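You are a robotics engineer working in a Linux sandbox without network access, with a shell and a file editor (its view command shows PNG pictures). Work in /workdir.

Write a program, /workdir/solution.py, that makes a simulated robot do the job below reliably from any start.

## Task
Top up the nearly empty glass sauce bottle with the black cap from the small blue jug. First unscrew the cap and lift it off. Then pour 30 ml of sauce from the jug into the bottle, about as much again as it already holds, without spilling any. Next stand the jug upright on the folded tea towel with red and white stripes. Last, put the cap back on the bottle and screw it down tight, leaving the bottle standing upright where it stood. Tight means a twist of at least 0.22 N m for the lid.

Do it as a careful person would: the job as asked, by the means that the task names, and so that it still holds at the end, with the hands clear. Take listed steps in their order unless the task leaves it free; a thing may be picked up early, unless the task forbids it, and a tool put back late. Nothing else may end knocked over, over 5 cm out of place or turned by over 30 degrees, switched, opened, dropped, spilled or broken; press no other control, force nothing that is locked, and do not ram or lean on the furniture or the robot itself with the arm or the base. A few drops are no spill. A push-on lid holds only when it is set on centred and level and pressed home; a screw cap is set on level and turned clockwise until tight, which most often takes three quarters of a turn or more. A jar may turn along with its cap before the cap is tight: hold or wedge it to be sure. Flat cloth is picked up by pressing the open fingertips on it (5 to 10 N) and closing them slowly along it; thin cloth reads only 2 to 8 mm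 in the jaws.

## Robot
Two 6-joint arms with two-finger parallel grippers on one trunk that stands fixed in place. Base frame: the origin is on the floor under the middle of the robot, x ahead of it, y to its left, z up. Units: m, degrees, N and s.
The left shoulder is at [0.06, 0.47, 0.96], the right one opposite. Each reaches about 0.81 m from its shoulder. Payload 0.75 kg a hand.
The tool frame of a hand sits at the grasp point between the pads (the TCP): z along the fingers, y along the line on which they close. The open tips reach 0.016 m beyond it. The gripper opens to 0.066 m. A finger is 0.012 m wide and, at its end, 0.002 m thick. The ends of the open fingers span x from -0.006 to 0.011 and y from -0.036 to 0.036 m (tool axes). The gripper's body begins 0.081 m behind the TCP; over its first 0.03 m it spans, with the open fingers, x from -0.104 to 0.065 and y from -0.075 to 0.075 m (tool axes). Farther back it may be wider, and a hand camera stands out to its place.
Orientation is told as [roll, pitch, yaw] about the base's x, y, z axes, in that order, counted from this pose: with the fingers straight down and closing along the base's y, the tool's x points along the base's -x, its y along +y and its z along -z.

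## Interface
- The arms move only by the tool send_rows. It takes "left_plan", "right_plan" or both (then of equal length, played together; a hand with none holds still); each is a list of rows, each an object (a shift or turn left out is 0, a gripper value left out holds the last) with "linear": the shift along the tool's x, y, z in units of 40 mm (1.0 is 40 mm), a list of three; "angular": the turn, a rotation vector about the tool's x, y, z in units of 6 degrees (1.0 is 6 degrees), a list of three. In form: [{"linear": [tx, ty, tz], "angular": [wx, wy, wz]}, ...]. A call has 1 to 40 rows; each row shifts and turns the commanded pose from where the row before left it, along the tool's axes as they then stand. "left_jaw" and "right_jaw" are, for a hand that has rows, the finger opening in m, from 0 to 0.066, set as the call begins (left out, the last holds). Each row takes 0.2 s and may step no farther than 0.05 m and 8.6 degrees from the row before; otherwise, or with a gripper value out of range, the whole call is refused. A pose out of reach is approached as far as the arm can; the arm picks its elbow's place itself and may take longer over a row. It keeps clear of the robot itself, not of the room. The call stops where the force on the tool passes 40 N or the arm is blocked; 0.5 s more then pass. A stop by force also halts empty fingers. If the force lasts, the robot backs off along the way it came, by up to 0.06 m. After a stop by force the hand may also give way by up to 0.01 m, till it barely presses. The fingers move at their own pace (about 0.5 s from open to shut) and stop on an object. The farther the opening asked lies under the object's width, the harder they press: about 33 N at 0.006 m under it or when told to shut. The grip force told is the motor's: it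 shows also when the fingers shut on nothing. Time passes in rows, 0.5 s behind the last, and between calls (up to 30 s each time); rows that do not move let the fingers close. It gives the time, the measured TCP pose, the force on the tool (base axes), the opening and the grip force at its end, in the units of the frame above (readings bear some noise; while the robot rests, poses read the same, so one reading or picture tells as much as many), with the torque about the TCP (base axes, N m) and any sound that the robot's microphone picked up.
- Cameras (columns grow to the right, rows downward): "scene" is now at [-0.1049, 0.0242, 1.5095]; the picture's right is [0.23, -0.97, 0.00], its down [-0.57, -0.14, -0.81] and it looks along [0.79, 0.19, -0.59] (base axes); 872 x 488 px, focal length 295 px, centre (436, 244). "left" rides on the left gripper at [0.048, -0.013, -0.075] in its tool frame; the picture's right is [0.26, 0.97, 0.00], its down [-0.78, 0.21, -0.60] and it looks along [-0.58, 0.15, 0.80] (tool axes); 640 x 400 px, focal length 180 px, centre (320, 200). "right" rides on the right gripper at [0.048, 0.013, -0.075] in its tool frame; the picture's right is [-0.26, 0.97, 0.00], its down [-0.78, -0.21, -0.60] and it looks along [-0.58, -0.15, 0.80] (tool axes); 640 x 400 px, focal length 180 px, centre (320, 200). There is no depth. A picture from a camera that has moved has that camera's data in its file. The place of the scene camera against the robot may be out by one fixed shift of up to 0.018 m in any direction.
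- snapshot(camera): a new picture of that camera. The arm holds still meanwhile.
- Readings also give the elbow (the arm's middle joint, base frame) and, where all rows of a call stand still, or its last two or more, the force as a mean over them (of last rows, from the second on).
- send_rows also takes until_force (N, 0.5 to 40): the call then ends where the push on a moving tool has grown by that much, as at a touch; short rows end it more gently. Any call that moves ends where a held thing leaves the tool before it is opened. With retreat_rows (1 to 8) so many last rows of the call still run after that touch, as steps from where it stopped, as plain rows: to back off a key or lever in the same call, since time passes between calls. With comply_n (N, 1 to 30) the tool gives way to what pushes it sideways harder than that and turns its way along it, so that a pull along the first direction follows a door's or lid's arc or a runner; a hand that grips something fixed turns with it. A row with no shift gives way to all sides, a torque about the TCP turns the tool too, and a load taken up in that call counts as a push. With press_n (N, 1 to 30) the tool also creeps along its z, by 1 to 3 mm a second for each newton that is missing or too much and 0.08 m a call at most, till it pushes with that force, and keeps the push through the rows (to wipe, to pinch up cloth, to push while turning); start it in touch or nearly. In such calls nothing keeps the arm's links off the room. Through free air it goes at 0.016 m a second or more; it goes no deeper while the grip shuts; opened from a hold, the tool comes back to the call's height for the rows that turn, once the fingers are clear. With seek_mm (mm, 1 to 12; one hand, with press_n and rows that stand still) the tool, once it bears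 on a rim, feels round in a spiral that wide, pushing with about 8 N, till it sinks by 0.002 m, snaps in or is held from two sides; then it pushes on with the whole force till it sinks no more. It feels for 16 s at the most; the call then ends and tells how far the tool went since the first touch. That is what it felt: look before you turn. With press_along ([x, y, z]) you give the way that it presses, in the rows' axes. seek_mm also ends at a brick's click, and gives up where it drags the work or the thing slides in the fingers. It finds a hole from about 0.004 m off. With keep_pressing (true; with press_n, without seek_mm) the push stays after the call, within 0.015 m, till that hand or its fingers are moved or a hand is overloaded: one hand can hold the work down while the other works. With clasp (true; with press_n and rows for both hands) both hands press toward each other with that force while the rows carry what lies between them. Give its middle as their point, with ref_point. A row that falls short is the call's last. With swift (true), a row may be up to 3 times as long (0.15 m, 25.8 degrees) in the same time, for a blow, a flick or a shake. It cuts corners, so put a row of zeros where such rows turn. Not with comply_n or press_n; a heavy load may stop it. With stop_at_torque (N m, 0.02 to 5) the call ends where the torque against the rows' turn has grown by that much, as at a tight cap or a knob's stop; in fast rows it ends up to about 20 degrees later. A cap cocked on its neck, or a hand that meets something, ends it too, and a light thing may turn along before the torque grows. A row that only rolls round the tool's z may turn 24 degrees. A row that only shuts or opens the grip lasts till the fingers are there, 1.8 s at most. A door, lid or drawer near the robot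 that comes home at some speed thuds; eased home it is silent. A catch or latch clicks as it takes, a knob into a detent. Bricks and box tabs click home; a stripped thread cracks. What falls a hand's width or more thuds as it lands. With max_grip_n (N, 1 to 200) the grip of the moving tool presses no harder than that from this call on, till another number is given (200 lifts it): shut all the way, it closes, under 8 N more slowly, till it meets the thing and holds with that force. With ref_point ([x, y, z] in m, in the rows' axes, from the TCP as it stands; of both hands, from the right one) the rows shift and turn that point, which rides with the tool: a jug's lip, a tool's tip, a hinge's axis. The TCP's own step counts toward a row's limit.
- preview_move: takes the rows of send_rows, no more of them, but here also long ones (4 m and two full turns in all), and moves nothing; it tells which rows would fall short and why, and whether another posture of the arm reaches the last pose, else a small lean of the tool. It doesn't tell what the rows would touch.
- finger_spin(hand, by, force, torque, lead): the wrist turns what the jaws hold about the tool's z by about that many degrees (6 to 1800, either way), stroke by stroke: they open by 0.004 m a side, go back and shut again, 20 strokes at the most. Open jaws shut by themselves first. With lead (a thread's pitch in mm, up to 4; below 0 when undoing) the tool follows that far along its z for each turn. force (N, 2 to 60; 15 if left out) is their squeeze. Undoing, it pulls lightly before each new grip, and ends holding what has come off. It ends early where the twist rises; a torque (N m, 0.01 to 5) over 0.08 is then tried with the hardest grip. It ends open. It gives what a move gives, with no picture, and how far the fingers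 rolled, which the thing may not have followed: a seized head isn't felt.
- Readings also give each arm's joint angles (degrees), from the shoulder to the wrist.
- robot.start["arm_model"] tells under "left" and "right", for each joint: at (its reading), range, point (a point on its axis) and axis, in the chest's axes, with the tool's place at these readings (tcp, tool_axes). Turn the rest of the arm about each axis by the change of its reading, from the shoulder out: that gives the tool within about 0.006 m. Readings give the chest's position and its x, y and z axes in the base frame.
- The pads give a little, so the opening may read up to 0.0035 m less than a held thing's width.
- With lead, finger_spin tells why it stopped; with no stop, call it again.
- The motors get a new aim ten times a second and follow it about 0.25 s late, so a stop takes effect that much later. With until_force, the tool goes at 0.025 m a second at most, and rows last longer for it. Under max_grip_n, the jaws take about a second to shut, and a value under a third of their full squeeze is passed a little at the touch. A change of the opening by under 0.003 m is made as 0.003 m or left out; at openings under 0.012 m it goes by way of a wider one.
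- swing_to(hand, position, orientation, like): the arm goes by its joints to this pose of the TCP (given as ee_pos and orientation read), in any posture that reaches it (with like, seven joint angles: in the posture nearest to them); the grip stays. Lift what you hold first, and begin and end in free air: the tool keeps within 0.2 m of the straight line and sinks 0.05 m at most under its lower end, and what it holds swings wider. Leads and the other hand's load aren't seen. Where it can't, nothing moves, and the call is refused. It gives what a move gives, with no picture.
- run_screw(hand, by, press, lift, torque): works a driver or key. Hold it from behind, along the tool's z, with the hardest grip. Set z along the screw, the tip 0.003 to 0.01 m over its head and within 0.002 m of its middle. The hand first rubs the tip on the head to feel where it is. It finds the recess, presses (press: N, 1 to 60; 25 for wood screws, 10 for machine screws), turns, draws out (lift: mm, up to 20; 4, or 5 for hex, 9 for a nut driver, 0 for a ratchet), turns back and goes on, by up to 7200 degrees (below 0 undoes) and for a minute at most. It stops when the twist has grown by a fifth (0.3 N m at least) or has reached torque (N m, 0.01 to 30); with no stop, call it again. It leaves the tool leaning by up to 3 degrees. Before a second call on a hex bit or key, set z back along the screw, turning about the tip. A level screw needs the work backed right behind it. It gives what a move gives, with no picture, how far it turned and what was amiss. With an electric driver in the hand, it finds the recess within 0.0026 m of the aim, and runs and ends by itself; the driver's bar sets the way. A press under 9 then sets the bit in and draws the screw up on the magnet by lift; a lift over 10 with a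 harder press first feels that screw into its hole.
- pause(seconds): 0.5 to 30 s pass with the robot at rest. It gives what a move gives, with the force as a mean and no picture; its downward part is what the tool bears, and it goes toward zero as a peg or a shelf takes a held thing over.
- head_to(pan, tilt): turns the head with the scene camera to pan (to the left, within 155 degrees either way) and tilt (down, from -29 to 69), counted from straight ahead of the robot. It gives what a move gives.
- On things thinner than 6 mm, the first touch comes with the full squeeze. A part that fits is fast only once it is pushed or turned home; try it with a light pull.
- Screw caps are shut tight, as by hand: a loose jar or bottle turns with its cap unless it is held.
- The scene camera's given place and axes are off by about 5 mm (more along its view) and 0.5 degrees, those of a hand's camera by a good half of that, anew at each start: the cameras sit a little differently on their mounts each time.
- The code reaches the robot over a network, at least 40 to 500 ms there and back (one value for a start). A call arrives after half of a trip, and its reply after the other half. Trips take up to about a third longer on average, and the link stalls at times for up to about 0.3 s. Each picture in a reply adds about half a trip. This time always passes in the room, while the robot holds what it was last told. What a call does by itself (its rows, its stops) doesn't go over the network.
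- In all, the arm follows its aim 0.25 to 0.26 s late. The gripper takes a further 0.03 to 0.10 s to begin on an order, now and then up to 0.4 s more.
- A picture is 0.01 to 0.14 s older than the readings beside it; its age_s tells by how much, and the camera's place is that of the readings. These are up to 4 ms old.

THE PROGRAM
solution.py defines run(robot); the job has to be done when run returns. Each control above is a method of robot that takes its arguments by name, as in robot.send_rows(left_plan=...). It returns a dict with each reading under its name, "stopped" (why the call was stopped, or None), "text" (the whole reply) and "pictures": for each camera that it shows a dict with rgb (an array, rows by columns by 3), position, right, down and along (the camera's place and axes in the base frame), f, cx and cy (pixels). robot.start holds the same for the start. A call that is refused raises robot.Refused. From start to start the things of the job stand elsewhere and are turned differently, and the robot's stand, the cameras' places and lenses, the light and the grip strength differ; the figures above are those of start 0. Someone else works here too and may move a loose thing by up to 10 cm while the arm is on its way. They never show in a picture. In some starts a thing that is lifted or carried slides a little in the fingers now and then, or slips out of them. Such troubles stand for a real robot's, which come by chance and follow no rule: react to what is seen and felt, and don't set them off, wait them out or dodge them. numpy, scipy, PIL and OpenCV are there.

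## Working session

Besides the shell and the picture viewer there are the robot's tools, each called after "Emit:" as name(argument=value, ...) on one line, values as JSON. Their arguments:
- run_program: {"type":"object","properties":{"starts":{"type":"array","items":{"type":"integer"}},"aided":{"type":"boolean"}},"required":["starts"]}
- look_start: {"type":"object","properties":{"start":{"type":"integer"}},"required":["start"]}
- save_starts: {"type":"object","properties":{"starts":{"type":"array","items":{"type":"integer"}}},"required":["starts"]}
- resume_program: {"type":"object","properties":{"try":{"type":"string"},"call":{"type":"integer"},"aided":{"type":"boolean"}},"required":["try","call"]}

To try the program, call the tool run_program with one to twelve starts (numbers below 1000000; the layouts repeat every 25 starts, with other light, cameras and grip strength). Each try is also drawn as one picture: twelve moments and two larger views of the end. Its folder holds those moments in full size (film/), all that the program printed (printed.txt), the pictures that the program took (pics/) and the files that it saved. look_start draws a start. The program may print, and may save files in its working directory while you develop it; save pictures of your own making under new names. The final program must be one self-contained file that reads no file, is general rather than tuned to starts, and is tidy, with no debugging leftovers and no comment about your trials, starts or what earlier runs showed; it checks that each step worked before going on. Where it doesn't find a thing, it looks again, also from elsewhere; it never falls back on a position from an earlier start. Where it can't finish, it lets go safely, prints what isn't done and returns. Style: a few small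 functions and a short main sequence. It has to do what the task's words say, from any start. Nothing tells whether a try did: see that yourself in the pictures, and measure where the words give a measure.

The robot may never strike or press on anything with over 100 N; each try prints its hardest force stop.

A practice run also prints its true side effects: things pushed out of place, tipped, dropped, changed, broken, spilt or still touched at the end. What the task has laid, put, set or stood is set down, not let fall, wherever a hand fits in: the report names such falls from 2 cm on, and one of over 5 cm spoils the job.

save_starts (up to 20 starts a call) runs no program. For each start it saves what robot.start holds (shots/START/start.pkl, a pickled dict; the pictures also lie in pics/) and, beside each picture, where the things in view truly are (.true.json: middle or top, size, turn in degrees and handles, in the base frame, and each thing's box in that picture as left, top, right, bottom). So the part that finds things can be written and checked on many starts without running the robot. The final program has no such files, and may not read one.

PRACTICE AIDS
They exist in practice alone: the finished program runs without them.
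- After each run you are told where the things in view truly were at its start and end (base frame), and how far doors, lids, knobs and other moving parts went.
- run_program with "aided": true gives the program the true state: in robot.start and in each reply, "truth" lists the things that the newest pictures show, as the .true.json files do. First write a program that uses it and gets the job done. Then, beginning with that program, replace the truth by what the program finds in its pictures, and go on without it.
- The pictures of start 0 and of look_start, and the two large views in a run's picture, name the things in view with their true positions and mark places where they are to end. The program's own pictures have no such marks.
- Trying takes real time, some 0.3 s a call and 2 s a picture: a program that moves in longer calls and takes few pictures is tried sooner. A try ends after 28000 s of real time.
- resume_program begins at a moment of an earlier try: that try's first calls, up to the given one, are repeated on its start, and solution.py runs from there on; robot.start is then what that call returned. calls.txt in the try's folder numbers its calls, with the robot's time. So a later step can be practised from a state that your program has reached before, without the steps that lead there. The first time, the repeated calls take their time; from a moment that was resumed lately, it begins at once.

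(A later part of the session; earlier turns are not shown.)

```bash
cd /workdir; cat src/b_vis.py src/c_fit.py src/d_scene.py
```

```text
# ---------------------------------------------------------------- shapes, in millimetres

AROUND = np.arange(-180, 180, 7.5)


def circle(z, radius, angles=AROUND):
    angles = np.radians(angles)
    return np.stack([radius * np.cos(angles), radius * np.sin(angles), z + 0 * angles], 1) / 1000


def loft(sections):
    """Convex pieces that join each section to the next."""
    return [np.vstack(pair) for pair in zip(sections, sections[1:])]


def box(x, y, z):
    return np.array(list(product(x, y, z))) / 1000


def handle_line(shares):
    """Points and directions along the jug's handle, from its upper root to its lower."""
    t = np.asarray(shares)[:, None]
    a, b, c, d = np.array([[-26, 0, 81.4], [-74.8, 0, 105.6], [-93.2, 0, 43.6], [-34, 0, 25]]) / 1000
    along = (1 - t) ** 2 * (b - a) + 2 * t * (1 - t) * (c - b) + t * t * (d - c)
    return ((1 - t) ** 3 * a + 3 * t * (1 - t) ** 2 * b + 3 * t * t * (1 - t) * c + t ** 3 * d,
            along / norm(along, axis=1)[:, None])


def jug_shape():
    """The jug stands on the origin with its spout toward x."""
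    spout = np.exp(-(AROUND / 18.4) ** 2)
    body = [circle(z + bulge * spout / 10, radius + bulge * spout) for z, radius, bulge in (
        (0, 26.4, 0), (16, 32.5, 0), (36.6, 37.3, 0), (59.4, 33.4, 0), (77.3, 28.8, 0),
        (91.5, 29.8, 6.7), (100, 30.4, 8.2))]
    oval = circle(0, 1, AROUND[::4])
    handle = [point + 3.8 * oval[:, :1] * np.cross(along, [0, 1, 0]) + 6.8 * oval * [0, 1, 0]
              for point, along in zip(*handle_line(np.linspace(0, 1, 15)))]
    return loft(body), loft(handle)


def finger_shape(opening):
    """Convex pieces of both fingers in the tool frame."""
    pieces = loft([box((-2, 8), (-0.6, 1.5), [16]), box((-6, 11), (1, 8), [0]),
                   box((-17.5, 17.5), (4.5, 22), [-32])])
    pieces.append(box((-26, 27), (5, 28), (-33, -72)))
    return [(piece + [0, opening / 2, 0]) * [1, side, 1] for piece in pieces for side in (1, -1)]


JUG_BODY, JUG_HANDLE = jug_shape()
FINGER_EDGES = np.array([
    [8, 32.4, 15.5, -1, 32.6, 13], [-1.5, 32.7, 11.1, -24.2, 38.9, -51.5],
    [8.2, 34.1, 16.7, 18, 54.1, -30.6], [2.6, 34.5, -2.4, -15.7, 39.5, -53.5],
    [2.3, 34.3, -0.8, 9.7, 38, -38.4], [-15, 39.5, -56.3, 6.6, 39.8, -56.3],
    [-18.1, 40.3, -56.9, -17.6, 40.1, -63.4], [19.2, 41, -55.4, 19.2, 40.9, -65.5],
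    [10.2, 34, 7, 17.6, 38.4, -32.5], [24.3, 46.3, -43.1, 25.5, 56, -43.8]]) / 1000


# ---------------------------------------------------------------- pictures

def ramp(value, low, high):
    return np.clip((value - low) / (high - low), 0, 1)


def sample(image, pixels):
    pixels = (pixels - 0.5).astype(np.float32)
    return cv2.remap(image, pixels[..., 0], pixels[..., 1], cv2.INTER_LINEAR)


class View:
    """A picture and the camera that took it."""

    def __init__(self, picture):
        self.rgb = np.asarray(picture['rgb'], np.float32)
        self.focal, self.centre = picture['f'], np.array([picture['cx'], picture['cy']])
        self.pose = np.eye(4)
        self.pose[:3] = np.array([picture[key] for key in ('right', 'down', 'along', 'position')]).T
        self.clear = np.pad(np.ones(np.subtract(self.rgb.shape[:2], 6), np.float32), 3)

    def project(self, points):
        seen = (points - origin(self.pose)) @ self.pose[:3, :3]
        return self.centre + self.focal * seen[..., :2] / np.maximum(seen[..., 2:], 0.005)

    def ray(self, pixel):
        way = self.pose[:3, :3] @ np.r_[(pixel - self.centre) / self.focal, 1]
        return way / norm(way)

    def silhouette(self, pieces, pose, zoom=1):
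        mask = np.zeros(np.multiply(self.rgb.shape[:2], zoom), np.uint8)
        for piece in pieces:
            corners = (self.project(apply(pose, piece)) * zoom - 0.5) * 16
            cv2.fillConvexPoly(mask, cv2.convexHull(corners.round().astype(np.int32)), 1, shift=4)
        return mask

    def hide(self, pieces, pose):
        """Leave out what lies behind these pieces."""
        self.clear *= 1 - cv2.dilate(self.silhouette(pieces, pose), np.ones((5, 5)))

    @cached_property
    def tone(self):
        return np.sqrt(self.rgb + 4)

    @cached_property
    def colours(self):
        red, green, blue = cv2.split(cv2.GaussianBlur(self.rgb, (0, 0), 0.7))
        warmth = (red - blue) / (red + blue + 12)
        plain = ramp(np.abs(warmth - 0.1), 0.32, 0.2) * ramp(np.abs(red - green) / (red + green + 20), 0.18, 0.1)
        standout = np.log((green + 8) / np.exp(cv2.GaussianBlur(np.log(green + 8), (0, 0), 3)))
        return {'blue': ramp((blue - (red + green) / 2) / (blue + 20), 0.1, 0.25),
                'amber': ramp(warmth, 0.25, 0.5),
                'black': plain * ramp(green, 130, 60),
                'dark': ramp(standout, 0.1, -0.2),
                'pale': ramp(standout, -0.1, 0.2) * (0.5 + plain / 2)}

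    @cached_property
    def slopes(self):
        """For eight directions, how clearly an edge lies across each."""
        smooth = cv2.GaussianBlur(self.tone, (0, 0), 1.0)
        dx, dy = cv2.Sobel(smooth, -1, 1, 0) / 8, cv2.Sobel(smooth, -1, 0, 1) / 8
        xx, xy, yy = (cv2.GaussianBlur(part.sum(2), (0, 0), 1.2) for part in (dx * dx, dx * dy, dy * dy))
        return [((xx - yy) * np.cos(a) + 2 * xy * np.sin(a)) / (xx + yy + 0.08) * self.clear
                for a in np.arange(8, dtype=np.float32) * np.float32(np.pi / 4)]


# ---------------------------------------------------------------- fitting shapes to pictures

Part = namedtuple('Part', 'pieces colour weight hides', defaults=[False])


def bottle_shape(level=24, up=(0, 0, 1), capped=True):
    """The bottle's parts, the foremost first; it stands on the origin with its label toward x."""
    band = lambda angles, *rims: loft(np.stack([circle(z, radius, angles) for z, radius in rims], 1))
    ring = band(np.arange(-180, 181, 20), (150.5, 14.5), (150.5, 12), (152.1, 14.5), (152.1, 12))
    arc, surface = np.linspace(-76.5, 76.5, 9), circle(level, 22)
    surface[:, 2] -= surface[:, :2] @ up[:2] / up[2]
    glass = ((0.9, 24), (84, 24), (109.7, 19.5), (133.8, 11.9), (168, 12))
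    return [Part([circle(171, 14.4)], None, 0.7, True)] * capped + [
        Part(ring + CAP * capped, 'black', 1, True),
        Part(band(arc, (37.5, 24.1), (90.6, 24.1)), 'pale', 0.8, True),
        Part(band(arc, (31.8, 24.1), (37.5, 24.1)) + band(arc, (90.6, 23.7), (103.4, 21.4)), 'dark', 0.7, True),
        Part(loft([circle(4.1, 22), surface]), 'amber', 0.8),
        Part(loft([circle(*rim) for rim in glass]), None, 0.3)]


CAP = loft([circle(155.8, 14.6), circle(171, 14.5)])
JUG = [Part(JUG_BODY + JUG_HANDLE, 'blue', 1), Part([JUG_BODY[-1][len(AROUND):]], None, 0.4), Part(JUG_HANDLE[2:-2], None, 0.3)]
BOTTLE = bottle_shape()


def middle_of(shape, pose):
    return apply(pose, np.mean([part.pieces[len(part.pieces) // 2].mean(0) for part in shape], 0) * [0, 0, 1])


def outlines(view, shape, pose, gap):
    """For each part, the points that lie on its visible outline and the outward directions there."""
    cover = view.silhouette([], pose, 2)
    for part in shape:
        points, normals = [], []
        for piece in part.pieces:
            pixels = view.project(apply(pose, piece))
            hull = cv2.convexHull(pixels.astype(np.float32), returnPoints=False)[:, 0]
            following = np.r_[hull[1:], hull[0]]
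            sides = pixels[following] - pixels[hull]
            lengths = norm(sides, axis=1) + 1e-9
            ends = np.cumsum(lengths)
            at = np.arange(min(gap, ends[-1]) / 2, min(ends[-1], 2000), gap)
            k = np.searchsorted(ends, at)
            back = ((ends[k] - at) / lengths[k])[:, None]
            points.append(piece[hull[k]] * back + piece[following[k]] * (1 - back))
            normals.append(sides[k, ::-1] * [1, -1] / lengths[k, None])
        points, normals = apply(pose, np.vstack(points)), np.vstack(normals)
        pixels, own = 2 * view.project(points)[None], view.silhouette(part.pieces, pose, 2)
        keep = (sample(own, pixels + 1.6 * normals) + sample(cover, pixels - 2 * normals))[0] == 0
        if part.hides:
            cover |= own
        yield part, points[keep], normals[keep]


def octant(normals):
    return np.round(bearing(normals) / 22.5).astype(int) % 8


def sweep(view, shape, guesses, width):
    """Slide each guess over the picture; give them at their best places, the best first."""
    names, half = list(view.colours), width // 2
    layers = view.slopes + [view.colours[name] * view.clear for name in names]
    layers = np.array([cv2.resize(layer, None, fx=0.5, fy=0.5, interpolation=cv2.INTER_AREA) for layer in layers])
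    layers = np.pad(layers, [(0, 0), (half, half), (half, half)])
    windows = np.lib.stride_tricks.sliding_window_view(layers, (2 * half + 1,) * 2, (1, 2))
    found = []
    for pose in guesses:
        score = np.zeros(windows.shape[-2:])
        for part, points, normals in outlines(view, shape, pose, 3):
            pixels = view.project(points)
            terms = [(octant(normals), 0, 1.0)]
            if part.colour:
                terms += [(8 + names.index(part.colour), -2, 0.6), (8 + names.index(part.colour), 2.5, -0.3)]
            for layer, out, weight in terms:
                x, y = np.clip((pixels + out * normals) // 2, 0, np.subtract(windows.shape[2:0:-1], 1)).astype(int).T
                score += weight * part.weight * windows[layer, y, x].sum(0) / (len(points) + 10)
        slide = 2 * (np.array(np.unravel_index(score.argmax(), score.shape))[::-1] - half)
        middle, eye = middle_of(shape, pose), origin(view.pose)
        place = eye + view.ray(view.project(middle) + slide) * norm(middle - eye)
        found.append((score.max(), at(place - middle) @ pose))
    return [pose for _, pose in sorted(found, key=lambda entry: -entry[0])]


def nearest_edges(view, pixels, normals, width, colour=None):
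    """How far along each normal an edge lies, and how clear it is."""
    steps = np.arange(-width - 2, width + 2.1, 0.5)
    line = pixels[:, None] + steps[:, None] * normals[:, None]
    tone = sum(sample(view.tone, line + side * normals[:, None, ::-1] * [1, -1]) for side in (-1, 0, 1)) / 3
    slope = norm(tone[:, 5:-3] + tone[:, 6:-2] - tone[:, 3:-5] - tone[:, 2:-6], axis=2)
    peak = (slope >= np.roll(slope, 1, 1)) & (slope >= np.roll(slope, -1, 1))
    clarity = slope / (slope + 2) * peak * sample(view.clear, line[:, 4:-4])
    if colour:
        inside = sample(view.colours[colour], line)
        clarity *= 0.1 + 0.4 * inside[:, :-8] + 0.5 * np.clip(inside[:, :-8] - inside[:, 8:], 0, 1)
    best = 1 + (clarity * np.exp(-0.5 * (steps[4:-4] / width) ** 2))[:, 1:-1].argmax(1)
    rows = np.arange(len(best))
    before, top, after = (slope[rows, best + k] for k in (-1, 0, 1))
    fine = np.clip((before - after) / np.minimum(2 * (before - 2 * top + after), -1e-6), -0.5, 0.5)
    return steps[4 + best] + fine / 2, clarity[rows, best]


def settle(rates, gaps, weights, drift, spread, width):
    """The step of a pose that best closes the gaps to the edges."""
    step, hold = np.zeros(6), 10 / np.square(spread)
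    for _ in range(6):
        trust = weights / (1 + (4 * (gaps - rates @ step) / width) ** 2) / width ** 2 * 2
        step = np.linalg.solve(rates.T @ (trust[:, None] * rates) + np.diag(hold),
                               rates.T @ (trust * gaps) - hold * drift)
    return step


def edge_rates(view, points, normals, pivot):
    """How fast points cross their edges for each way of nudging them."""
    pixels = view.project(points)
    ways = [1e-4 * axis for axis in np.eye(3)] + [np.cross(axis, points - pivot) * np.radians(1e-4) for axis in np.eye(3)]
    return np.stack([((view.project(points + way) - pixels) * normals).sum(1) * 1e4 for way in ways], 1)


def fit(views, shape, pose, prior, spread, widths=(4, 3, 2, 2)):
    """Pull a shape onto the pictures' edges; also gives how much of its outlines was met, 0.15 by chance."""
    for width in widths:
        pivot = middle_of(shape, pose)
        seen = [(edge_rates(view, points, normals, pivot), *nearest_edges(view, view.project(points), normals, width, part.colour),
                 part.weight, sample(view.clear, view.project(points)[None]).sum())
                for view in views for part, points, normals in outlines(view, shape, pose, 1.5) if len(points)]
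        if not seen:
            return pose, 0.0
        rates, gaps, clarities, weights, _ = zip(*seen)
        drift = np.r_[pivot - middle_of(shape, prior), spin(pose @ inv(prior))]
        step = settle(np.vstack(rates), np.hstack(gaps), np.hstack([*map(np.multiply, clarities, weights)]), drift, spread, width)
        pose = nudge(pose, step[:3], step[3:], pivot)
    met = [(clarity @ np.exp(-(gap - rate @ step) ** 2) + 2.4) / (shown + 20) for rate, gap, clarity, _, shown in seen]
    return pose, np.exp(np.average(np.log(np.add(met, 0.03)), weights=weights))


def best(fits):
    return max(fits, key=lambda found: found[1])


def locate(view, shape, prior, loose, tilt, twist):
    """Find a shape that lies within about so many metres and degrees of the prior."""
    spread, rng, found = [loose] * 3 + [tilt, tilt, max(tilt, twist)], np.random.default_rng(0), [(prior, 0)]
    for scale in (1, 0.4, 0.25)[:2 + (loose > 0.015)]:
        guesses, count = [], int(12 + scale * min(4000 * loose + 10 * tilt + twist, 280))
        for (a, b, c, d), (pose, _) in zip(rng.uniform(-scale, scale, (count, 4)), cycle(found[:3])):
            middle = middle_of(shape, pose)
            sight = middle - origin(view.pose)
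            guesses.append(nudge(pose @ turn(z=twist * a), sight / norm(sight) * loose * b, vector(c, d, 0) * tilt, middle))
        guesses = sweep(view, shape, guesses, int(np.clip(1.3 * scale * loose * view.focal / norm(sight), 6, 90)))
        found += [fit([view], shape, guess, prior, spread) for guess in guesses[:3 + count // 25]]
        found.sort(key=lambda entry: -entry[1])
    return found[0]


def find_eye(view, tool, opening):
    """Where a hand's camera truly sits, from where its own fingers appear."""
    counts = np.maximum(5, norm(FINGER_EDGES[:, 3:] - FINGER_EDGES[:, :3], axis=1) / 0.0025).astype(int)
    ends = np.repeat(FINGER_EDGES + np.tile([0, (opening - 0.066) / 2, 0], 2), counts, 0)
    shares = np.hstack([(np.arange(count) + 0.5) / count for count in counts])[:, None]
    points, ahead = (np.vstack([line, line * [1, -1, 1]]) for line in (
        ends[:, :3] + (shares + extra) * (ends[:, 3:] - ends[:, :3]) for extra in (0, 0.01)))
    along = view.project(apply(tool, ahead)) - view.project(apply(tool, points))
    normals = along[:, ::-1] * [1, -1] / norm(along, axis=1)[:, None]
    offsets = np.array(list(product(np.arange(-0.01, 0.0101, 0.001), repeat=3)))
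    layers = octant(normals)
    score = sum(sample(view.slopes[k], view.project(apply(tool, points[layers == k]) + offsets[:, None])).sum(1) for k in set(layers))
    moved, eye = at(offsets[score.argmax()]), origin(view.pose)
    for width in (5, 3, 2, 2):
        seen = apply(moved @ tool, points)
        gaps, clarity = nearest_edges(view, view.project(seen), normals, width)
        drift = np.r_[apply(moved, eye) - eye, spin(moved)]
        step = settle(edge_rates(view, seen, normals, eye), gaps, clarity, drift, [0.02] * 3 + [1.0] * 3, width)
        moved = nudge(moved, step[:3], step[3:], eye)
    return inv(moved) @ view.pose


def gauge(view, bottle, about):
    """How many millimetres over the bottle's foot the sauce ends on the near wall, beside the label."""
    levels = np.arange(about - 7, about + 12, 0.2)
    arc = wrap(bearing(apply(inv(bottle), origin(view.pose))) + np.linspace(-55, 55, 45))
    arc = arc[np.abs(arc) > 84]
    if len(arc) < 6:
        raise Trouble('the label hides the sauce')
    red, green, _ = split(sample(view.tone, view.project(apply(bottle, np.array([circle(level, 22, arc) for level in levels])))))
    return levels[gaussian_filter1d((red - green).mean(1), 6, order=1).argmin()]
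# ---------------------------------------------------------------- the counter

COUNTER, TOWEL, CELL = 0.915, 0.017, 0.005
GRID = np.stack(np.mgrid[0.2:0.9:CELL, -0.6:0.7:CELL, COUNTER:1], -1)[:, :, 0]


def search(view, shape, near=None, step=0.09):
    """Where a shape stands on the counter, anywhere or near a place, and how well it fits there."""
    def finest(poses):
        return best(fit([view], shape, pose, pose, [0.06, 0.06, 3e-4, 0.15, 0.15, 90], (4, 3, 3, 2, 2)) for pose in poses)

    places = product(np.arange(0.3, 0.8, step), np.arange(-0.4, 0.5, step), [COUNTER]) if near is None else [near]
    guesses = [at(place) @ turn(z=yaw) for place, yaw in product(places, range(0, 360, 45 if near is None else 15))]
    picks = []
    for pose in sweep(view, shape, guesses, int(step * view.focal)):
        sight = middle_of(shape, pose) - origin(view.pose)
        pose = at(sight * (guesses[0] - pose)[2, 3] / sight[2]) @ pose
        if sum(norm(origin(pose - other)) < 0.04 for other in picks) < 2:
            picks.append(pose)
    return finest(finest(picks[:24])[0] @ turn(z=np.arange(0, 360, 15)))


def disc(radius):
    return cv2.getStructuringElement(cv2.MORPH_ELLIPSE, (2 * int(radius) + 1,) * 2)


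def patches(mask):
    """For each pixel of a mask, the area of the patch that it belongs to."""
    _, labels, stats, _ = cv2.connectedComponentsWithStats(mask.astype(np.uint8), connectivity=4)
    return stats[labels, cv2.CC_STAT_AREA] * mask


def largest_patch(mask):
    areas = patches(mask)
    return areas >= max(areas.max(), 1)


def hull(mask):
    filled = np.zeros(mask.shape, np.uint8)
    if mask.any():
        cv2.fillConvexPoly(filled, cv2.convexHull(np.argwhere(mask.T).astype(np.int32)), 1)
    return filled > 0


def find_towel(view):
    """The cells that the striped towel covers."""
    red, green, blue = cv2.split(sample(view.rgb, view.project(GRID + [0, 0, 0.008])))
    stripes = ((red > 2 * green) & (green - blue < 0.2 * (red - green)) & (red > 50)).astype(np.uint8)
    cloth = cv2.morphologyEx(cv2.morphologyEx(stripes, cv2.MORPH_CLOSE, disc(3)), cv2.MORPH_OPEN, disc(4))
    return cv2.dilate(hull(largest_patch(cloth)).astype(np.uint8), disc(1)) > 0


def bare_pixels(view):
    """Where the picture is smooth and colourless, as the counter is."""
    smooth = cv2.medianBlur(view.rgb, 5)
    rough = cv2.morphologyEx(np.sqrt(smooth + 4), cv2.MORPH_GRADIENT, disc(1)).max(2) > 1.5
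    red, green, blue = cv2.split(smooth)
    coloured = (red > 1.25 * green + 8) | (blue > 1.35 * red + 12) | (np.ptp(smooth, axis=2) > 0.33 * smooth.max(2) + 12)
    busy = cv2.morphologyEx((rough | coloured).astype(np.uint8), cv2.MORPH_CLOSE, disc(2))
    return (patches(busy == 0) > (0.11 * view.focal) ** 2).astype(np.uint8)


class Survey:
    """The room on and over the counter: a thing can only stand as tall as hides no bare counter."""

    def __init__(self, view, gone=(), posts=()):
        """Things given as (shape, pose) count as gone; posts are known things as (place, radius, height)."""
        self.towel, bare = find_towel(view), bare_pixels(view)
        if self.towel.any():
            bare |= cv2.dilate(view.silhouette([GRID[self.towel]], shift(z=0.008)), disc(5))
        for shape, pose in gone:
            bare |= cv2.dilate(view.silhouette([piece for part in shape for piece in part.pieces], pose), disc(5))
        hidden = np.logical_and.accumulate([sample(bare, view.project(GRID + [0, 0, z])) == 0 for z in np.arange(0, 0.25, 0.01)])
        floor = largest_patch(~hidden[0])
        hidden &= np.logical_or.accumulate(np.logical_or.accumulate(distance_transform_edt(hull(floor)) > 5, 0), 1)
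        hidden[:2] |= self.towel
        for place, radius, height in posts:
            covered = norm((GRID - place)[..., :2], axis=2) < radius
            hidden[:round(height / 0.01) + 1] |= covered
            floor &= ~covered
        self.air = distance_transform_edt(~hidden, (0.01, CELL, CELL))
        self.ground, self.cloth = (distance_transform_edt(area, CELL) for area in (floor & ~self.towel, self.towel))

    def gap(self, points):
        """How near each cloud of points comes to anything that stands on the counter."""
        levels = np.maximum((points[..., 2] - COUNTER) / 0.01, 0)
        layers = np.minimum(levels.astype(int), len(self.air) - 1)
        return np.hypot(self.air[(layers, *cells(points))], 0.01 * (levels - layers)).min(-1)


def cells(points):
    return tuple(split(np.clip((points - GRID[0, 0])[..., :2] / CELL + 0.5, 0, np.subtract(GRID.shape[:2], 1)).astype(int)))
```

```bash
cd /workdir; cat dev/log.py; cat dev/mock.py; cat mock.sh; cat dev/res.py
```

```text
# ---- development logging
import pickle, time, traceback, sys, base64, copy
np.set_printoptions(suppress=True, linewidth=200, precision=4)
SHOTS, LAST, STATES, SPENT, TIMES = [], {}, {}, {}, []
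import builtins; LOGF=open('log.txt','w')
def print(*a,**k):
    builtins.print(*a,file=LOGF,flush=True)
    if str(a[0])[:4] in('Tryi','Not ','Done','call','RESU'): builtins.print(*a)
def thing(name):
    l=[x for x in LAST.get('truth') or [] if x['name']==name and x['centre'][0]<.78]
    return l[0] if l else None
def true(*names):
    return ' '.join(f"{n[:5]}{np.round(np.array(t['centre'])*1000).astype(int)}y{t.get('yaw')}t{t.get('tilt')}" for n in names or ('hot sauce bottle','cream jug','lid') for t in [thing(n)] if t)
def caller(k=2):
    f=sys._getframe(k); names=[]
    while f and f.f_code.co_name not in ('run','_run'): names.append(f.f_code.co_name); f=f.f_back
    return '/'.join(n for n in names[::-1] if n not in('find','<lambda>','<genexpr>','<listcomp>','attempt','wrapped','take','pick'))
SF=open('shots.pkl','wb'); TRACE=[]
def keep(tag,view,shape,T,q,guess=None,a=()):
    SHOTS.append(0); pickle.dump(dict(tag=tag.split('/')[0],n=LAST['n'],png=cv2.imencode('.png',view.rgb.astype(np.uint8))[1],cam=view.pose,f=view.focal,c=view.centre,clear=np.packbits(view.clear.astype(np.uint8)),T=T,guess=guess,args=a,q=q,shape=[tuple(p) for p in shape],truth=LAST.get('truth'),readings={k:v for k,v in LAST.items() if k[:5] in('left_','right')}),SF); SF.flush()
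def nums(k,*names):
    f=sys._getframe(k+1); return {a:round(float(b),1) for a,b in f.f_locals.items() if a in names}
_locate=locate
def locate(view,shape,guess,*a,**k):
    T,q=_locate(view,shape,guess,*a,**k); tag=caller()
    print(f"[{LAST.get('n')}] #{len(SHOTS)} {tag} q{q:.2f}",((middle_of(shape,T)-middle_of(shape,guess))*1000).round().astype(int),spin(T@inv(guess)).round().astype(int),true() if VERBOSE else '',flush=True)
    keep(tag,view,shape,T,q,guess,a)
    return T,q
_search=search
def search(view,shape,near=None):
    T,q=_search(view,shape,near); tag=caller()
    print(f"[{LAST.get('n')}] #{len(SHOTS)} {tag} scene q{q:.2f}",(T[:2,3]*1000).round(),round(bearing(T[:3,0])),'' if near is None else ((T[:3,3]-near)*1000).round()); keep(tag,view,shape,T,q)
    return T,q
_choose=choose
def choose(what,table,*choices):
    r=_choose(what,table,*choices); print('plan',what,[x[:2,3] if isinstance(x,np.ndarray) else int(x) for x in r],round(table.max(),2)); return r
_withdraw=withdraw
def withdraw(job):
    a=nums(1,'touch','rim','sunk','resisted'); _withdraw(job); print(f"[{LAST['n']}] withdraw",a,'capped',job.capped,'turned',round(job.turned),true())
_relax=Hand.relax
def relax(self):
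    print(f"[{LAST['n']}]",caller(),nums(1,'touch','rim','sunk'),(np.array(sys._getframe(1).f_locals.get('lags',[]))*1000).round().astype(int),LAST[self.name+'_ft_force']); _relax(self)
Hand.relax=relax
_twist=twist
def twist(job,to,**k):
    r=_twist(job,to,**k); print(f"[{LAST['n']}] twist",r[0],round(r[1]),LAST['left_moment']); return r
_gauge=gauge
def gauge(view,bottle,about):
    r=_gauge(view,bottle,about); me=sys._getframe(1).f_locals['self']; print(f"[{LAST['n']}] #{len(SHOTS)} gauge {r:.1f}",nums(1,'tilt','error','missing'),'lean',round(lean(me.jug),1),'lip',(apply(turn(z=-me.heading)@me.jug,LIP)*1000).round(1),true('hot sauce bottle','cream jug')); keep('gauge',view,BOTTLE[1:],bottle,0,me.jug); return r
_align=Pour.align
def align(self,*a):
    b=self.jug; _align(self,*a); print(f"[{LAST['n']}] aligned lip",*[(apply(turn(z=-self.heading)@j,LIP)*1000).round(1) for j in(b,self.jug)],spin(turn(z=-self.heading)@self.jug).round(),true('hot sauce bottle','cream jug'))
Pour.align=align
_look=Pour.look
def look(self,lookout=None):
    v=_look(self,lookout)
    if lookout is not None: keep('stereo',v,JUG,self.jug,0,inv(upright(self.bottle))@self.bottle)
    return v
Pour.look=look
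_best=best
def best(fits):
    fits=list(fits); r=_best(fits)
    if sys._getframe(1).f_code.co_name=='align': print('  stereo',np.round([q for _,q in fits],2),(np.array([apply(T,LIP)-apply(r[0],LIP) for T,_ in fits])*1000).round().astype(int)[:,:2].tolist())
    return r
class Spy:
    def __init__(s,r): s.r=r; s.start=r.start; s.Refused=r.Refused; LAST.update(r.start); LAST['n']=0
    def __getattr__(s,name):
        def call(**k):
            t=time.time(); x=getattr(s.r,name)(**k); SPENT[name]=round(SPENT.get(name,0)+time.time()-t,1); TIMES.append((LAST['n']+1,caller(),round(time.time()-t,1),round(x.get('clock',0)-LAST['clock'],1))); LAST['n']+=1; LAST.update({a:b for a,b in x.items() if a!='pictures'})
            extra=[l[:160] for l in x['text'].split('\n') if any(w in l.lower() for w in('sound','stopped','hear','short'))]
            TRACE.append(dict(n=LAST['n'],name=name,who=caller(),args={a:b for a,b in k.items() if 'plan' not in a},**{a:b for a,b in x.items() if a not in('pictures','text')}))
            if extra: print(f"[{LAST['n']}]",caller(),extra)
            return x
        return call
_grip=Hand.grip
def grip(self,opening):
    w=_grip(self,opening); print(f"[{LAST['n']}]",caller(),self.name,'grip',w,true()); return w
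Hand.grip=grip
VERBOSE=False; RESUME=None; UNTIL=None
def save(job,name):
    d={k:v for k,v in vars(job).items() if k not in('robot','left','right')}
    for h in (job.left,job.right): d[h.name]={k:v for k,v in vars(h).items() if k not in('robot','readings')}
    STATES[name]=(LAST['n'],copy.deepcopy(d),dict(job.left.readings,pictures=None,text=None)); print('== ',name,'at call',LAST['n'],flush=True)
def wrapped(step):
    def wrapped(job):
        if UNTIL==step.__name__: save(job,UNTIL); raise SystemExit
        save(job,step.__name__); return step(job)
    wrapped.__name__=step.__name__; wrapped.__doc__=step.__doc__
    return wrapped
_run=run
def run(robot):
    global STEPS
    t0=time.time(); spy=Spy(robot)
    STEPS=[wrapped(s) for s in STEPS]
    try:
        if RESUME:
            name,(n,d,readings)=pickle.loads(base64.b64decode(RESUME)); LAST['n']=n; readings.update(robot.start)
            job=SimpleNamespace(**d,robot=spy)
            for side in ('left','right'):
                h=Hand.__new__(Hand); vars(h).update(d[side],robot=spy,readings=readings); setattr(job,side,h)
            if 'experiment' in globals(): experiment(job)
            else:
                for step in STEPS[[s.__name__ for s in STEPS].index(name):]: step(job)
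        else: _run(spy)
    except SystemExit: pass
    except Exception: traceback.print_exc(file=LOGF); builtins.print(traceback.format_exc()[-300:])
    finally:
        open('times.txt','w').write('\n'.join(' '.join(map(str,t)) for t in TIMES)); pickle.dump(TRACE,open('trace.pkl','wb')); pickle.dump(STATES,open('states.pkl','wb')); print('calls',LAST['n'],'clock',LAST['clock'],'real',round(time.time()-t0),SPENT,'cpu',round(time.process_time()),'MB',__import__('resource').getrusage(0).ru_maxrss//1000,time.strftime('%T',time.gmtime(t0)))
import sys,os,json,pickle,time
from PIL import Image
for _f in ('a_geom','b_vis','c_fit','d_scene','e_hand','f_plan','g_job'): exec(compile(open(f'/workdir/src/{_f}.py').read(),f'/workdir/src/{_f}.py','exec'))
from scipy.spatial import cKDTree
from scipy.spatial.transform import Rotation
np.set_printoptions(suppress=True,linewidth=200,precision=3)
PLAY=PLAY*0; SAG=SAG*0
V='-v' in sys.argv
def load(f):
    d=json.load(open(f[:-4]+'.json')); d['rgb']=np.array(Image.open(f).convert('RGB')); return d
def dense(lo,hi,n=12): 
    g=[np.linspace(a,b,max(2,int(abs(b-a)/n)+2)) for a,b in zip(lo,hi)]; return np.array(list(product(*g)))/1000
BODY=np.vstack([dense((-26,-75,-111),(27,75,-81)),dense((40,-25,-92),(62,25,-72)),dense((-110,-21,-140),(-70,21,-95)),dense((-70,-21,-125),(40,21,-85)),dense((-35,-35,-240),(35,35,-111))])
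def fingers(w): return np.vstack([apply(shift(y=s*w/2),dense((-a,s*b,z0),(a,s*c,z1),8)) for s in(1,-1) for a,b,c,z0,z1 in((6,0,3,0,16),(12,2,12,-20,0),(22,5,26,-72,-25))])
PTS={'bottle':np.vstack([circle(z,np.interp(z,[0,84,110,134,168],[24,24,19.5,12,12]),AROUND[::2]) for z in np.arange(0,169,4)]),
 'jug':np.vstack([(1-t)*p[:48]+t*p[48:] for p in JUG_BODY for t in (0,.25,.5,.75,1)]+JUG_HANDLE+[circle(0,15)]),'cap':np.vstack([circle(z,14.6,AROUND[::2]) for z in (156,163,171)])}
class Mock:
    class Refused(Exception): pass
    def __init__(m,s):
        m.s=s; t=json.load(open(f'/workdir/shots/{s}/pics/000_scene.true.json'))['things']; g=lambda n:[x for x in t if x['name']==n][0]
        b,j,w=g('hot sauce bottle'),g('cream jug'),g('folded tea towel'); m.start=pickle.load(open(f'/workdir/shots/{s}/start.pkl','rb'))
        m.T={'bottle':shift(*b['centre'][:2],.915)@turn(z=b['yaw']-90),'jug':shift(*j['centre'][:2],.915)@turn(z=j['yaw']+180)@shift(.018)}; m.T['cap']=m.T['bottle'].copy(); m.T0=dict(m.T)
        m.towel=shift(*w['centre'][:2],.915)@turn(z=w['yaw']); S=[]
        for x in t:
            if x['name'] in('date stamp','empty seltzer can','empty carton','folded tea towel','dirty plate'): S.append((x['name'][-5:],apply(shift(*x['centre'])@turn(z=x['yaw']),dense(-500*np.array(x['size']),500*np.array(x['size']),8))))
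            if x['name']=='can crusher ram':
                S.append(('crusher',dense((-50,-50,0),(50,50,300))+[*x['centre'][:2],.915]))
                S+=[('carton',dense((-48,-48,0),(48,48,235))+[x['centre'][0]+.072,x['centre'][1]-.4-.115*k,.915]) for k in range(3)]
        m.static=[(n,cKDTree(p)) for n,p in S]
        m.pic=load(f'/workdir/shots/{s}/pics/000_scene.png'); B,J=pickle.load(open(f'/workdir/shots/{s}/found.pkl','rb')); m.off=(B-m.T['bottle'])[:3,3]; v=View(m.pic)
        mask=cv2.dilate(sum(v.silhouette([x for part in sh for x in part[0]],shift(*m.off)@T) for sh,T in((BOTTLE,m.T['bottle']),(JUG,m.T['jug']))),disc(3)); m.bare=cv2.inpaint(m.pic['rgb'],(mask>0).astype(np.uint8),3,cv2.INPAINT_TELEA)
        m.cmd={n:shift(.3004,.47*k,1.158)@turn(y=180) for n,k in(('left',1),('right',-1))}; m.at=dict(m.cmd); m.w={'left':.066,'right':.066}; m.hold={'left':None,'right':None}
        m.on=True; m.thread=280; m.level=24; m.near={}; m.clock=0; m.calls=0; m.step=''; m.lee={}; m.start.update(m.read())
    def read(m):
        d={'stopped':None}
        for n in m.cmd:
            y,p,r=Rotation.from_matrix((m.at[n]@turn(y=180))[:3,:3]).as_euler('ZYX',True); d.update({n+'_ee_pos':m.at[n][:3,3],n+'_orientation':[r,p,y],n+'_grip_width':m.w[n],n+'_moment':0})
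        return d
    def head_to(m,**k): pass
    def pause(m,seconds): m.clock+=seconds
    def snapshot(m,camera):
        m.clock+=1
        if camera!='scene': return {'pictures':{camera:m.start['pictures'][camera]}}
        p=dict(m.pic,rgb=m.bare.copy()); v=View(p); held=[h[0] for h in m.hold.values() if h]
        if 'jug' not in held: p['rgb'][v.silhouette(JUG_BODY+JUG_HANDLE,shift(*m.off)@m.T['jug'])>0]=(40,80,180)
        if 'bottle' not in held: p['rgb'][v.silhouette(BOTTLE[3].pieces+BOTTLE[4].pieces,shift(*m.off)@m.T['bottle'])>0]=(150,30,20)
        return {'pictures':{'scene':p}}
    def note(m,key,d,who):
        key=(m.step,key)
        if not who.split('/')[-1].startswith('grip') and d<m.near.get(key,(9,))[0]: m.near[key]=(d,who)
    def send_rows(m,**k):
        n='left' if 'left_plan' in k else 'right'; o='right' if n=='left' else 'left'; side=1 if n=='left' else -1; jaw=k.get(n+'_jaw'); m.calls+=1; stopped=None; m.clock+=.8
        f=sys._getframe(1); names=[]
        while f.f_code.co_name not in('attempt','run'): names.append(f.f_code.co_name); f=f.f_back
        who='/'.join(x for x in names[-2::-1] if x not in('send','follow','wrapped'))+str(m.calls)
        if jaw: m.w[n]=jaw; m.hold[n]=None
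        elif jaw==0:
            tcp=m.at[n][:3,3]; name=min(m.T,key=lambda x:norm(apply(m.T[x],PTS[x])-tcp,axis=1).min()); p=apply(inv(m.T[name]),tcp); name=name if name=='jug' else 'cap' if p[2]>.165 else 'bottle'; m.hold[n]=(name,inv(m.at[n])@m.T[name])
            m.w[n]={'cap':.0286,'bottle':.046 if p[2]<.1 else .024,'jug':.009 if p[0]<-.045 else .06}[name]
        for row in k[n+'_plan']:
            q0=inverse(side,m.at[n]); m.clock+=.2; a=np.array(row.get('angular',[0,0,0]))*6; m.cmd[n]=m.cmd[n]@shift(*np.array(row.get('linear',[0,0,0]))*.04)@turn(*a); m.at[n]=m.cmd[n]; h=m.hold[n]
            if h and h[0]=='cap':
                c=inv(m.T['bottle'])@m.at[n]@h[1]; r=np.hypot(*apply(c,[0,0,.1558])[:2])
                if 'roll' in names and r<.004:
                    m.thread=np.clip(m.thread+a[2],-10,999); m.on=m.thread>0
                    if m.thread>280 and a[2]>0: stopped='torque'
                low=apply(c,[0,0,.1558])[2]; floor=.1665 if lean(c)>5 else .1585
                if m.on: m.at[n]=shift(*m.T['bottle'][:3,2]*(.1558-low))@m.at[n]
                elif r<.02 and low<floor: m.at[n]=shift(*m.T['bottle'][:3,2]*(floor-low))@m.at[n]
            elif h:
                T=m.at[n]@h[1]; q=apply(inv(m.towel),T[:3,3]); floor=.932 if abs(q[0])<.083 and abs(q[1])<.108 else .915
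                if T[2,3]<floor: m.at[n]=shift(z=floor-T[2,3])@m.at[n]
            if h: m.T[h[0]]=m.at[n]@h[1]
            if m.on and not(m.hold['left'] and m.hold['left'][0]=='cap'): m.T['cap']=m.T['bottle']
            q=inverse(side,m.at[n]); e=np.r_[q-LOWEST,HIGHEST-q]; key=(m.step,n[0]+str(e.argmin()%6+1))
            if e.min()<m.lee.get(key,(1e9,))[0]: m.lee[key]=(e.min(),who)
            if q[2]<m.lee.get((m.step,n[0]+'elbow'),(1e9,))[0]+40: m.lee[(m.step,n[0]+'elbow')]=(q[2]-40,who)
            dq=q-q0; need=62 if h and h[0]=='jug' else 47 if h and h[0]=='bottle' else 41
            if dq[1]*dq[2]<0 and min(abs(dq[1:3]))>.05 and q[2]-need<m.lee.get((m.step,n[0]+'both'),(1e9,))[0]: m.lee[(m.step,n[0]+'both')]=(q[2]-need,who)
            m.level=max(m.level,24+(lean(m.T['jug'])-45)*2.15/1.51)
            def cloud(n):
                s=1 if n=='left' else -1; a,b=inverse(s,m.at[n])[:2]; el=(at(root(s))@turn(z=-s*a)@turn(y=b+CRANK)@shift(z=UPPER_ARM))[:3,3]; wr=apply(m.at[n],[0,0,-WRIST])
                return np.vstack([apply(m.at[n],BODY)]+[el+t*(wr-el)+np.vstack([np.eye(3),-np.eye(3)])*.04 for t in np.linspace(0,1,9)]),apply(m.at[n],fingers(m.w[n]))
            body,fing=cloud(n); mine=[(n[0].upper(),body),(n[0]+'fing',fing)]+([(h[0],apply(m.T[h[0]],PTS[h[0]]))] if h else [])
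            others=m.static+[(o[0].upper(),cKDTree(np.vstack(cloud(o))))]+[(x,cKDTree(apply(m.T[x],PTS[x]))) for x in m.T if not(h and h[0]==x) and not(x=='cap' and m.on)]
            for a_,P in mine:
                if a_ not in m.T or not{'lower','lift_off','hoist'}&set(names): m.note(a_+'-counter',P[P[:,0]>.27,2].min(initial=9)-.915,who)
                for b_,tree in others:
                    if {a_,b_}=={'cap','bottle'} or (b_ in 'LR' and a_ in m.T and m.hold[o] and 'jug' not in (a_,m.hold[o][0])) or (a_,b_)==('jug','towel') and 'lower' in names: continue
                    if a_[1:]=='fing' and b_ in m.T and ({'take','let_go','roll','withdraw','seat_cap'}&set(names) or h and h[0]=='cap' and m.on): continue
                    m.note(a_+'-'+b_,tree.query(P,distance_upper_bound=.05)[0].min(),who)
            if stopped: m.cmd[n]=m.at[n]; break
        return dict(m.read(),stopped=stopped)
def which(shape): return M.T['jug' if shape[0].colour=='blue' else 'bottle']
def framed(view): return inv(upright(M.T['bottle'])) if view.pose[2,3]<.6 else np.eye(4)
def visible(view,shape,T):
    o=[(len(P),sample(view.clear,view.project(P)[None]).sum()) for _,P,_ in outlines(view,shape,T,3) if len(P)]; return sum(b for a,b in o)/max(1,sum(a for a,b in o))
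def locate(view,shape,*a):
    T=framed(view)@which(shape); key=(M.step,shape[0].colour=='blue',sys._getframe(2).f_code.co_name); v=visible(view,shape,T); M.vis[key]=min(M.vis.get(key,1),v)
    if key[2] in('track','align'): M.vis[key+('lip',)]=min(M.vis.get(key+('lip',),1),sample(view.clear,view.project(apply(T,LIP))[None,None])[0,0])
    return T,.5
def search(view,shape,near=None): return shift(*M.off)@which(shape),.5
def fit(views,shape,*a):
    if len(views)>1: M.vis[(M.step,True,'second')]=min(M.vis.get((M.step,True,'second'),1),visible(views[1],shape,framed(views[1])@which(shape)))
    return framed(views[0])@which(shape),.5
_gauge=gauge
def gauge(v,b,a): _gauge(v,b,a); return M.level
def find_eye(view,tool,opening): return tool@{1:put(turn(-31.14,-23.99,72.45),np.array([.0482,-.0128,-.0747])),-1:put(turn(-25.67,-33.38,100.81),np.array([.0482,.0128,-.0747]))}[int(np.sign(tool[1,3]))]
_choose,_attempt,_print=choose,attempt,print
def choose(what,table,*choices):
    r=_choose(what,table,*choices); t=f"{what.split()[0][:5]}{what.split()[-1][:3]}={table.max():.2f}"+(str([int(x) for x in r]).replace(' ','') if what=='pour' else '')
    if t not in PL and (table.max()<.6 or what=='pour'): PL.append(t)
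    if V: _print('plan',what,[x[:2,3] if isinstance(x,np.ndarray) else x for x in r],table.max())
    return r
_ph=plan_height
def plan_height(s,g,a,b):
    h=_ph(s,g,a,b); PL.append(f'jug{b[:2,3].round(2)}h{h}'); return h
def attempt(step,job): M.step=step.__name__; return _attempt(step,job)
def print(*a):
    if V or a[0][:3] in('Try','Not') and a[0] not in PL0: _print(*a); PL0.append(a[0])
if os.environ.get('EXTRA'): exec(os.environ['EXTRA'])
for s in eval(sys.argv[1]):
    M=Mock(s); M.vis={}; PL=[]; PL0=[]; t0=time.time(); run(M)
    d=inv(M.T0['bottle'])@M.T['bottle']
    _print(f'== {s} calls {M.calls} clock {M.clock:.0f} {time.time()-t0:.0f}s off {norm(d[:3,3])*1000:.0f} yaw {spin(d)[2]:.0f}',*PL)
    _print('   ',*[f'{k[0]}:{k[1]}={v[0]*1000:.0f}({v[1]})' for k,v in M.near.items() if v[0]<.018 and k[1] not in('jug-bottle','lfing-R') or v[0]<.004],*[f'{k[0]}:{k[1]}={v[0]:.0f}deg({v[1]})' for k,v in M.lee.items() if v[0]<-1],
      *[f'vis{k[0][:4]}{"J" if k[1] else "B"}{"".join(k[2:])}={v:.2f}' for k,v in M.vis.items() if v<(.04 if k[0]=='pour' else .2)],flush=True)
export OMP_NUM_THREADS=1 OPENBLAS_NUM_THREADS=1; cd /workdir; R=${1:-"range(25)"}; (python3 dev/mock.py "list($R)[::2]" > /tmp/m0 2>&1 & python3 dev/mock.py "list($R)[1::2]" > /tmp/m1 2>&1; wait); cat /tmp/m0 /tmp/m1 | grep -v '^ *$' | sed -E 's/calls [0-9]+ clock [0-9]+//; s/(trickle|fetch_[a-z_]*)\///g'
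import sys,glob,pickle,base64
S=pickle.load(open(glob.glob(f'/workdir/runs/{sys.argv[1]}*')[0]+'/states.pkl','rb')); n=sys.argv[2]
open('/workdir/solution.py','a').write(f"RESUME={base64.b64encode(pickle.dumps((n,S[n])))!r}\n"+(f"UNTIL={sys.argv[3]!r}\n" if len(sys.argv)>3 else ''))
print('resume at call',S[n][0])
```

```bash
cd /workdir/dev; export OMP_NUM_THREADS=1 OPENBLAS_NUM_THREADS=1; cat y5.py; python3 y5.py 031 2>&1 | head -60; cat z1.py; cat tr.py; ls ../runs | tail -15
```

```text
from S import *
import re,sys
for r in sorted(glob.glob(f'../runs/{sys.argv[1]}*')):
    T={t['n']:t for t in pickle.load(open(r+'/trace.pkl','rb'))}; txt=open(r+('/log.txt' if os.path.exists(r+'/log.txt') else '/printed.txt')).read()
    feels=[n for n in T if '/feel/' in T[n]['who']]; got=re.findall(r"'touch': ([-\d.]+), 'rim': ([-\d.]+), 'sunk': ([-\d.]+)",txt)
    groups=np.split(feels,np.where(np.diff(feels)>1)[0]+1)
    def rel(n):
        t=T[n]; g=lambda k:[x for x in t['truth'] if x['name']==k][0]; b,l=g('hot sauce bottle'),g('lid')
        L,R=rpy(t['left_orientation'],t['left_ee_pos']),rpy(t['right_orientation'],t['right_ee_pos'])
        return f"d{1000*norm(np.subtract(b['centre'],l['centre'])):.1f} t{b['tilt']}/{l['tilt']} F{np.round(t['left_ft_force']).astype(int)}"
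    for g,v in zip(groups,got): print(r[-7:],v,*[rel(n) for n in g],sep=' | ')
_start0 | ('-3.9', '-3.0', '7.0') | d89.8 t28/49 F[ 1  1 10] | d82.2 t28/27 F[  6 -13  15]
_start1 | ('-4.3', '-4.2', '11.3') | d92.0 t29/47 F[0 1 7] | d82.4 t29/29 F[  6 -15  14]
start10 | ('-2.9', '-2.3', '9.1') | d88.1 t28/45 F[-2 -2  8] | d82.7 t27/27 F[  3 -15  16]
start12 | ('-4.0', '-3.4', '6.3') | d89.7 t28/48 F[ 0 -2 10] | d82.7 t28/28 F[  3 -13  16]
start14 | ('-5.1', '-5.2', '9.3') | d90.5 t27/49 F[ 2 -1  9] | d82.3 t27/27 F[  6 -14  12]
start16 | ('-7.0', '-6.9', '10.4') | d90.7 t26/46 F[-1  1  7] | d82.7 t27/27 F[  6 -18  16]
start17 | ('-4.3', '-2.3', '3.2') | d88.5 t32/52 F[-4  2  2] | d82.8 t30/30 F[  5 -13  16]
start17 | ('-3.9', '-1.1', '4.2') | d89.0 t31/48 F[ 2  2 12] | d81.9 t29/29 F[  5 -13  18]
start17 | ('-2.4', '-0.2', '5.9') | d90.8 t29/47 F[ 2  3 10] | d83.3 t27/27 F[  4 -14  17]
start18 | ('-3.2', '-2.2', '3.2') | d88.4 t30/51 F[ 2 -1 12] | d83.2 t29/29 F[  5 -12  16]
start18 | ('-3.2', '-2.5', '4.3') | d90.1 t28/46 F[ 2 -1 11] | d82.3 t27/27 F[  8 -15  19]
start18 | ('-4.2', '-3.1', '5.1') | d90.9 t27/45 F[ 0  0 10] | d81.7 t26/26 F[  6 -17  19]
start21 | ('-1.7', '-0.7', '10.1') | d88.8 t32/53 F[ 2 -1 10] | d83.6 t29/34 F[  5 -14  14]
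start24 | ('-7.6', '-5.3', '-1.3') | d88.6 t27/54 F[ 5  1 12] | d90.7 t24/35 F[ 3 -8 17]
start24 | ('-2.4', '-2.6', '5.4') | d89.4 t23/47 F[ 5 -7  8] | d84.2 t23/28 F[  4 -13  16]
_start3 | ('-3.6', '-1.6', '6.8') | d87.8 t31/52 F[ 1  1 10] | d82.2 t29/29 F[  3 -12  16]
_start5 | ('-2.4', '-1.8', '10.4') | d85.6 t30/50 F[ 2  0 12] | d82.9 t27/27 F[  4 -11  14]

def stand_simple(job):
    """stand"""
    right = job.right
    fetch_by_body(job)
    park(job)
    right.check(bottle_now(job))
    job.jug, view = seek(job, JUG, 'jug')
    places, headings, _, m = stand_options(Survey(view), job.left.eye, inv(right.held))
    job.heading = headings[0]; print('stand', origin(places[0]), headings[0], m[0])
    set_down(right, right.holding(job.drift @ places[0], job.heading), 0.2)
    print(true())
STEPS = [lift_bottle, unscrew, stand_simple, screw_on, return_bottle]
from S import *
import sys
T=pickle.load(open(glob.glob(f'/workdir/runs/{sys.argv[1]}')[0]+'/trace.pkl','rb')); a,b=int(sys.argv[2]),int(sys.argv[3]); h=sys.argv[4]
for t in T:
    if a<=t['n']<=b and h+'_ee_pos' in t:
        tr=' '.join(f"{x['name'][:3]}{np.round(np.array(x['centre'])*1000).astype(int)}t{x.get('tilt')}" for x in t.get('truth') or [] if x['name'] in sys.argv[5:] and x['centre'][0]<.78)
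        print(t['n'],t['who'][-32:],f"{t['clock']:.0f}",(np.array(t[h+'_ee_pos'])*1000).round().astype(int),t[h+'_grip_width'],t[h+'_grasp_force'],np.round(t[h+'_ft_force']).astype(int),np.round(t[h+'_joint angles']).astype(int)[[0,1,3,4,5,6]],tr)
030_start1
030_start13
030_start7
031_start0
031_start1
031_start10
031_start12
031_start14
031_start16
031_start17
031_start18
031_start21
031_start24
031_start3
031_start5
```

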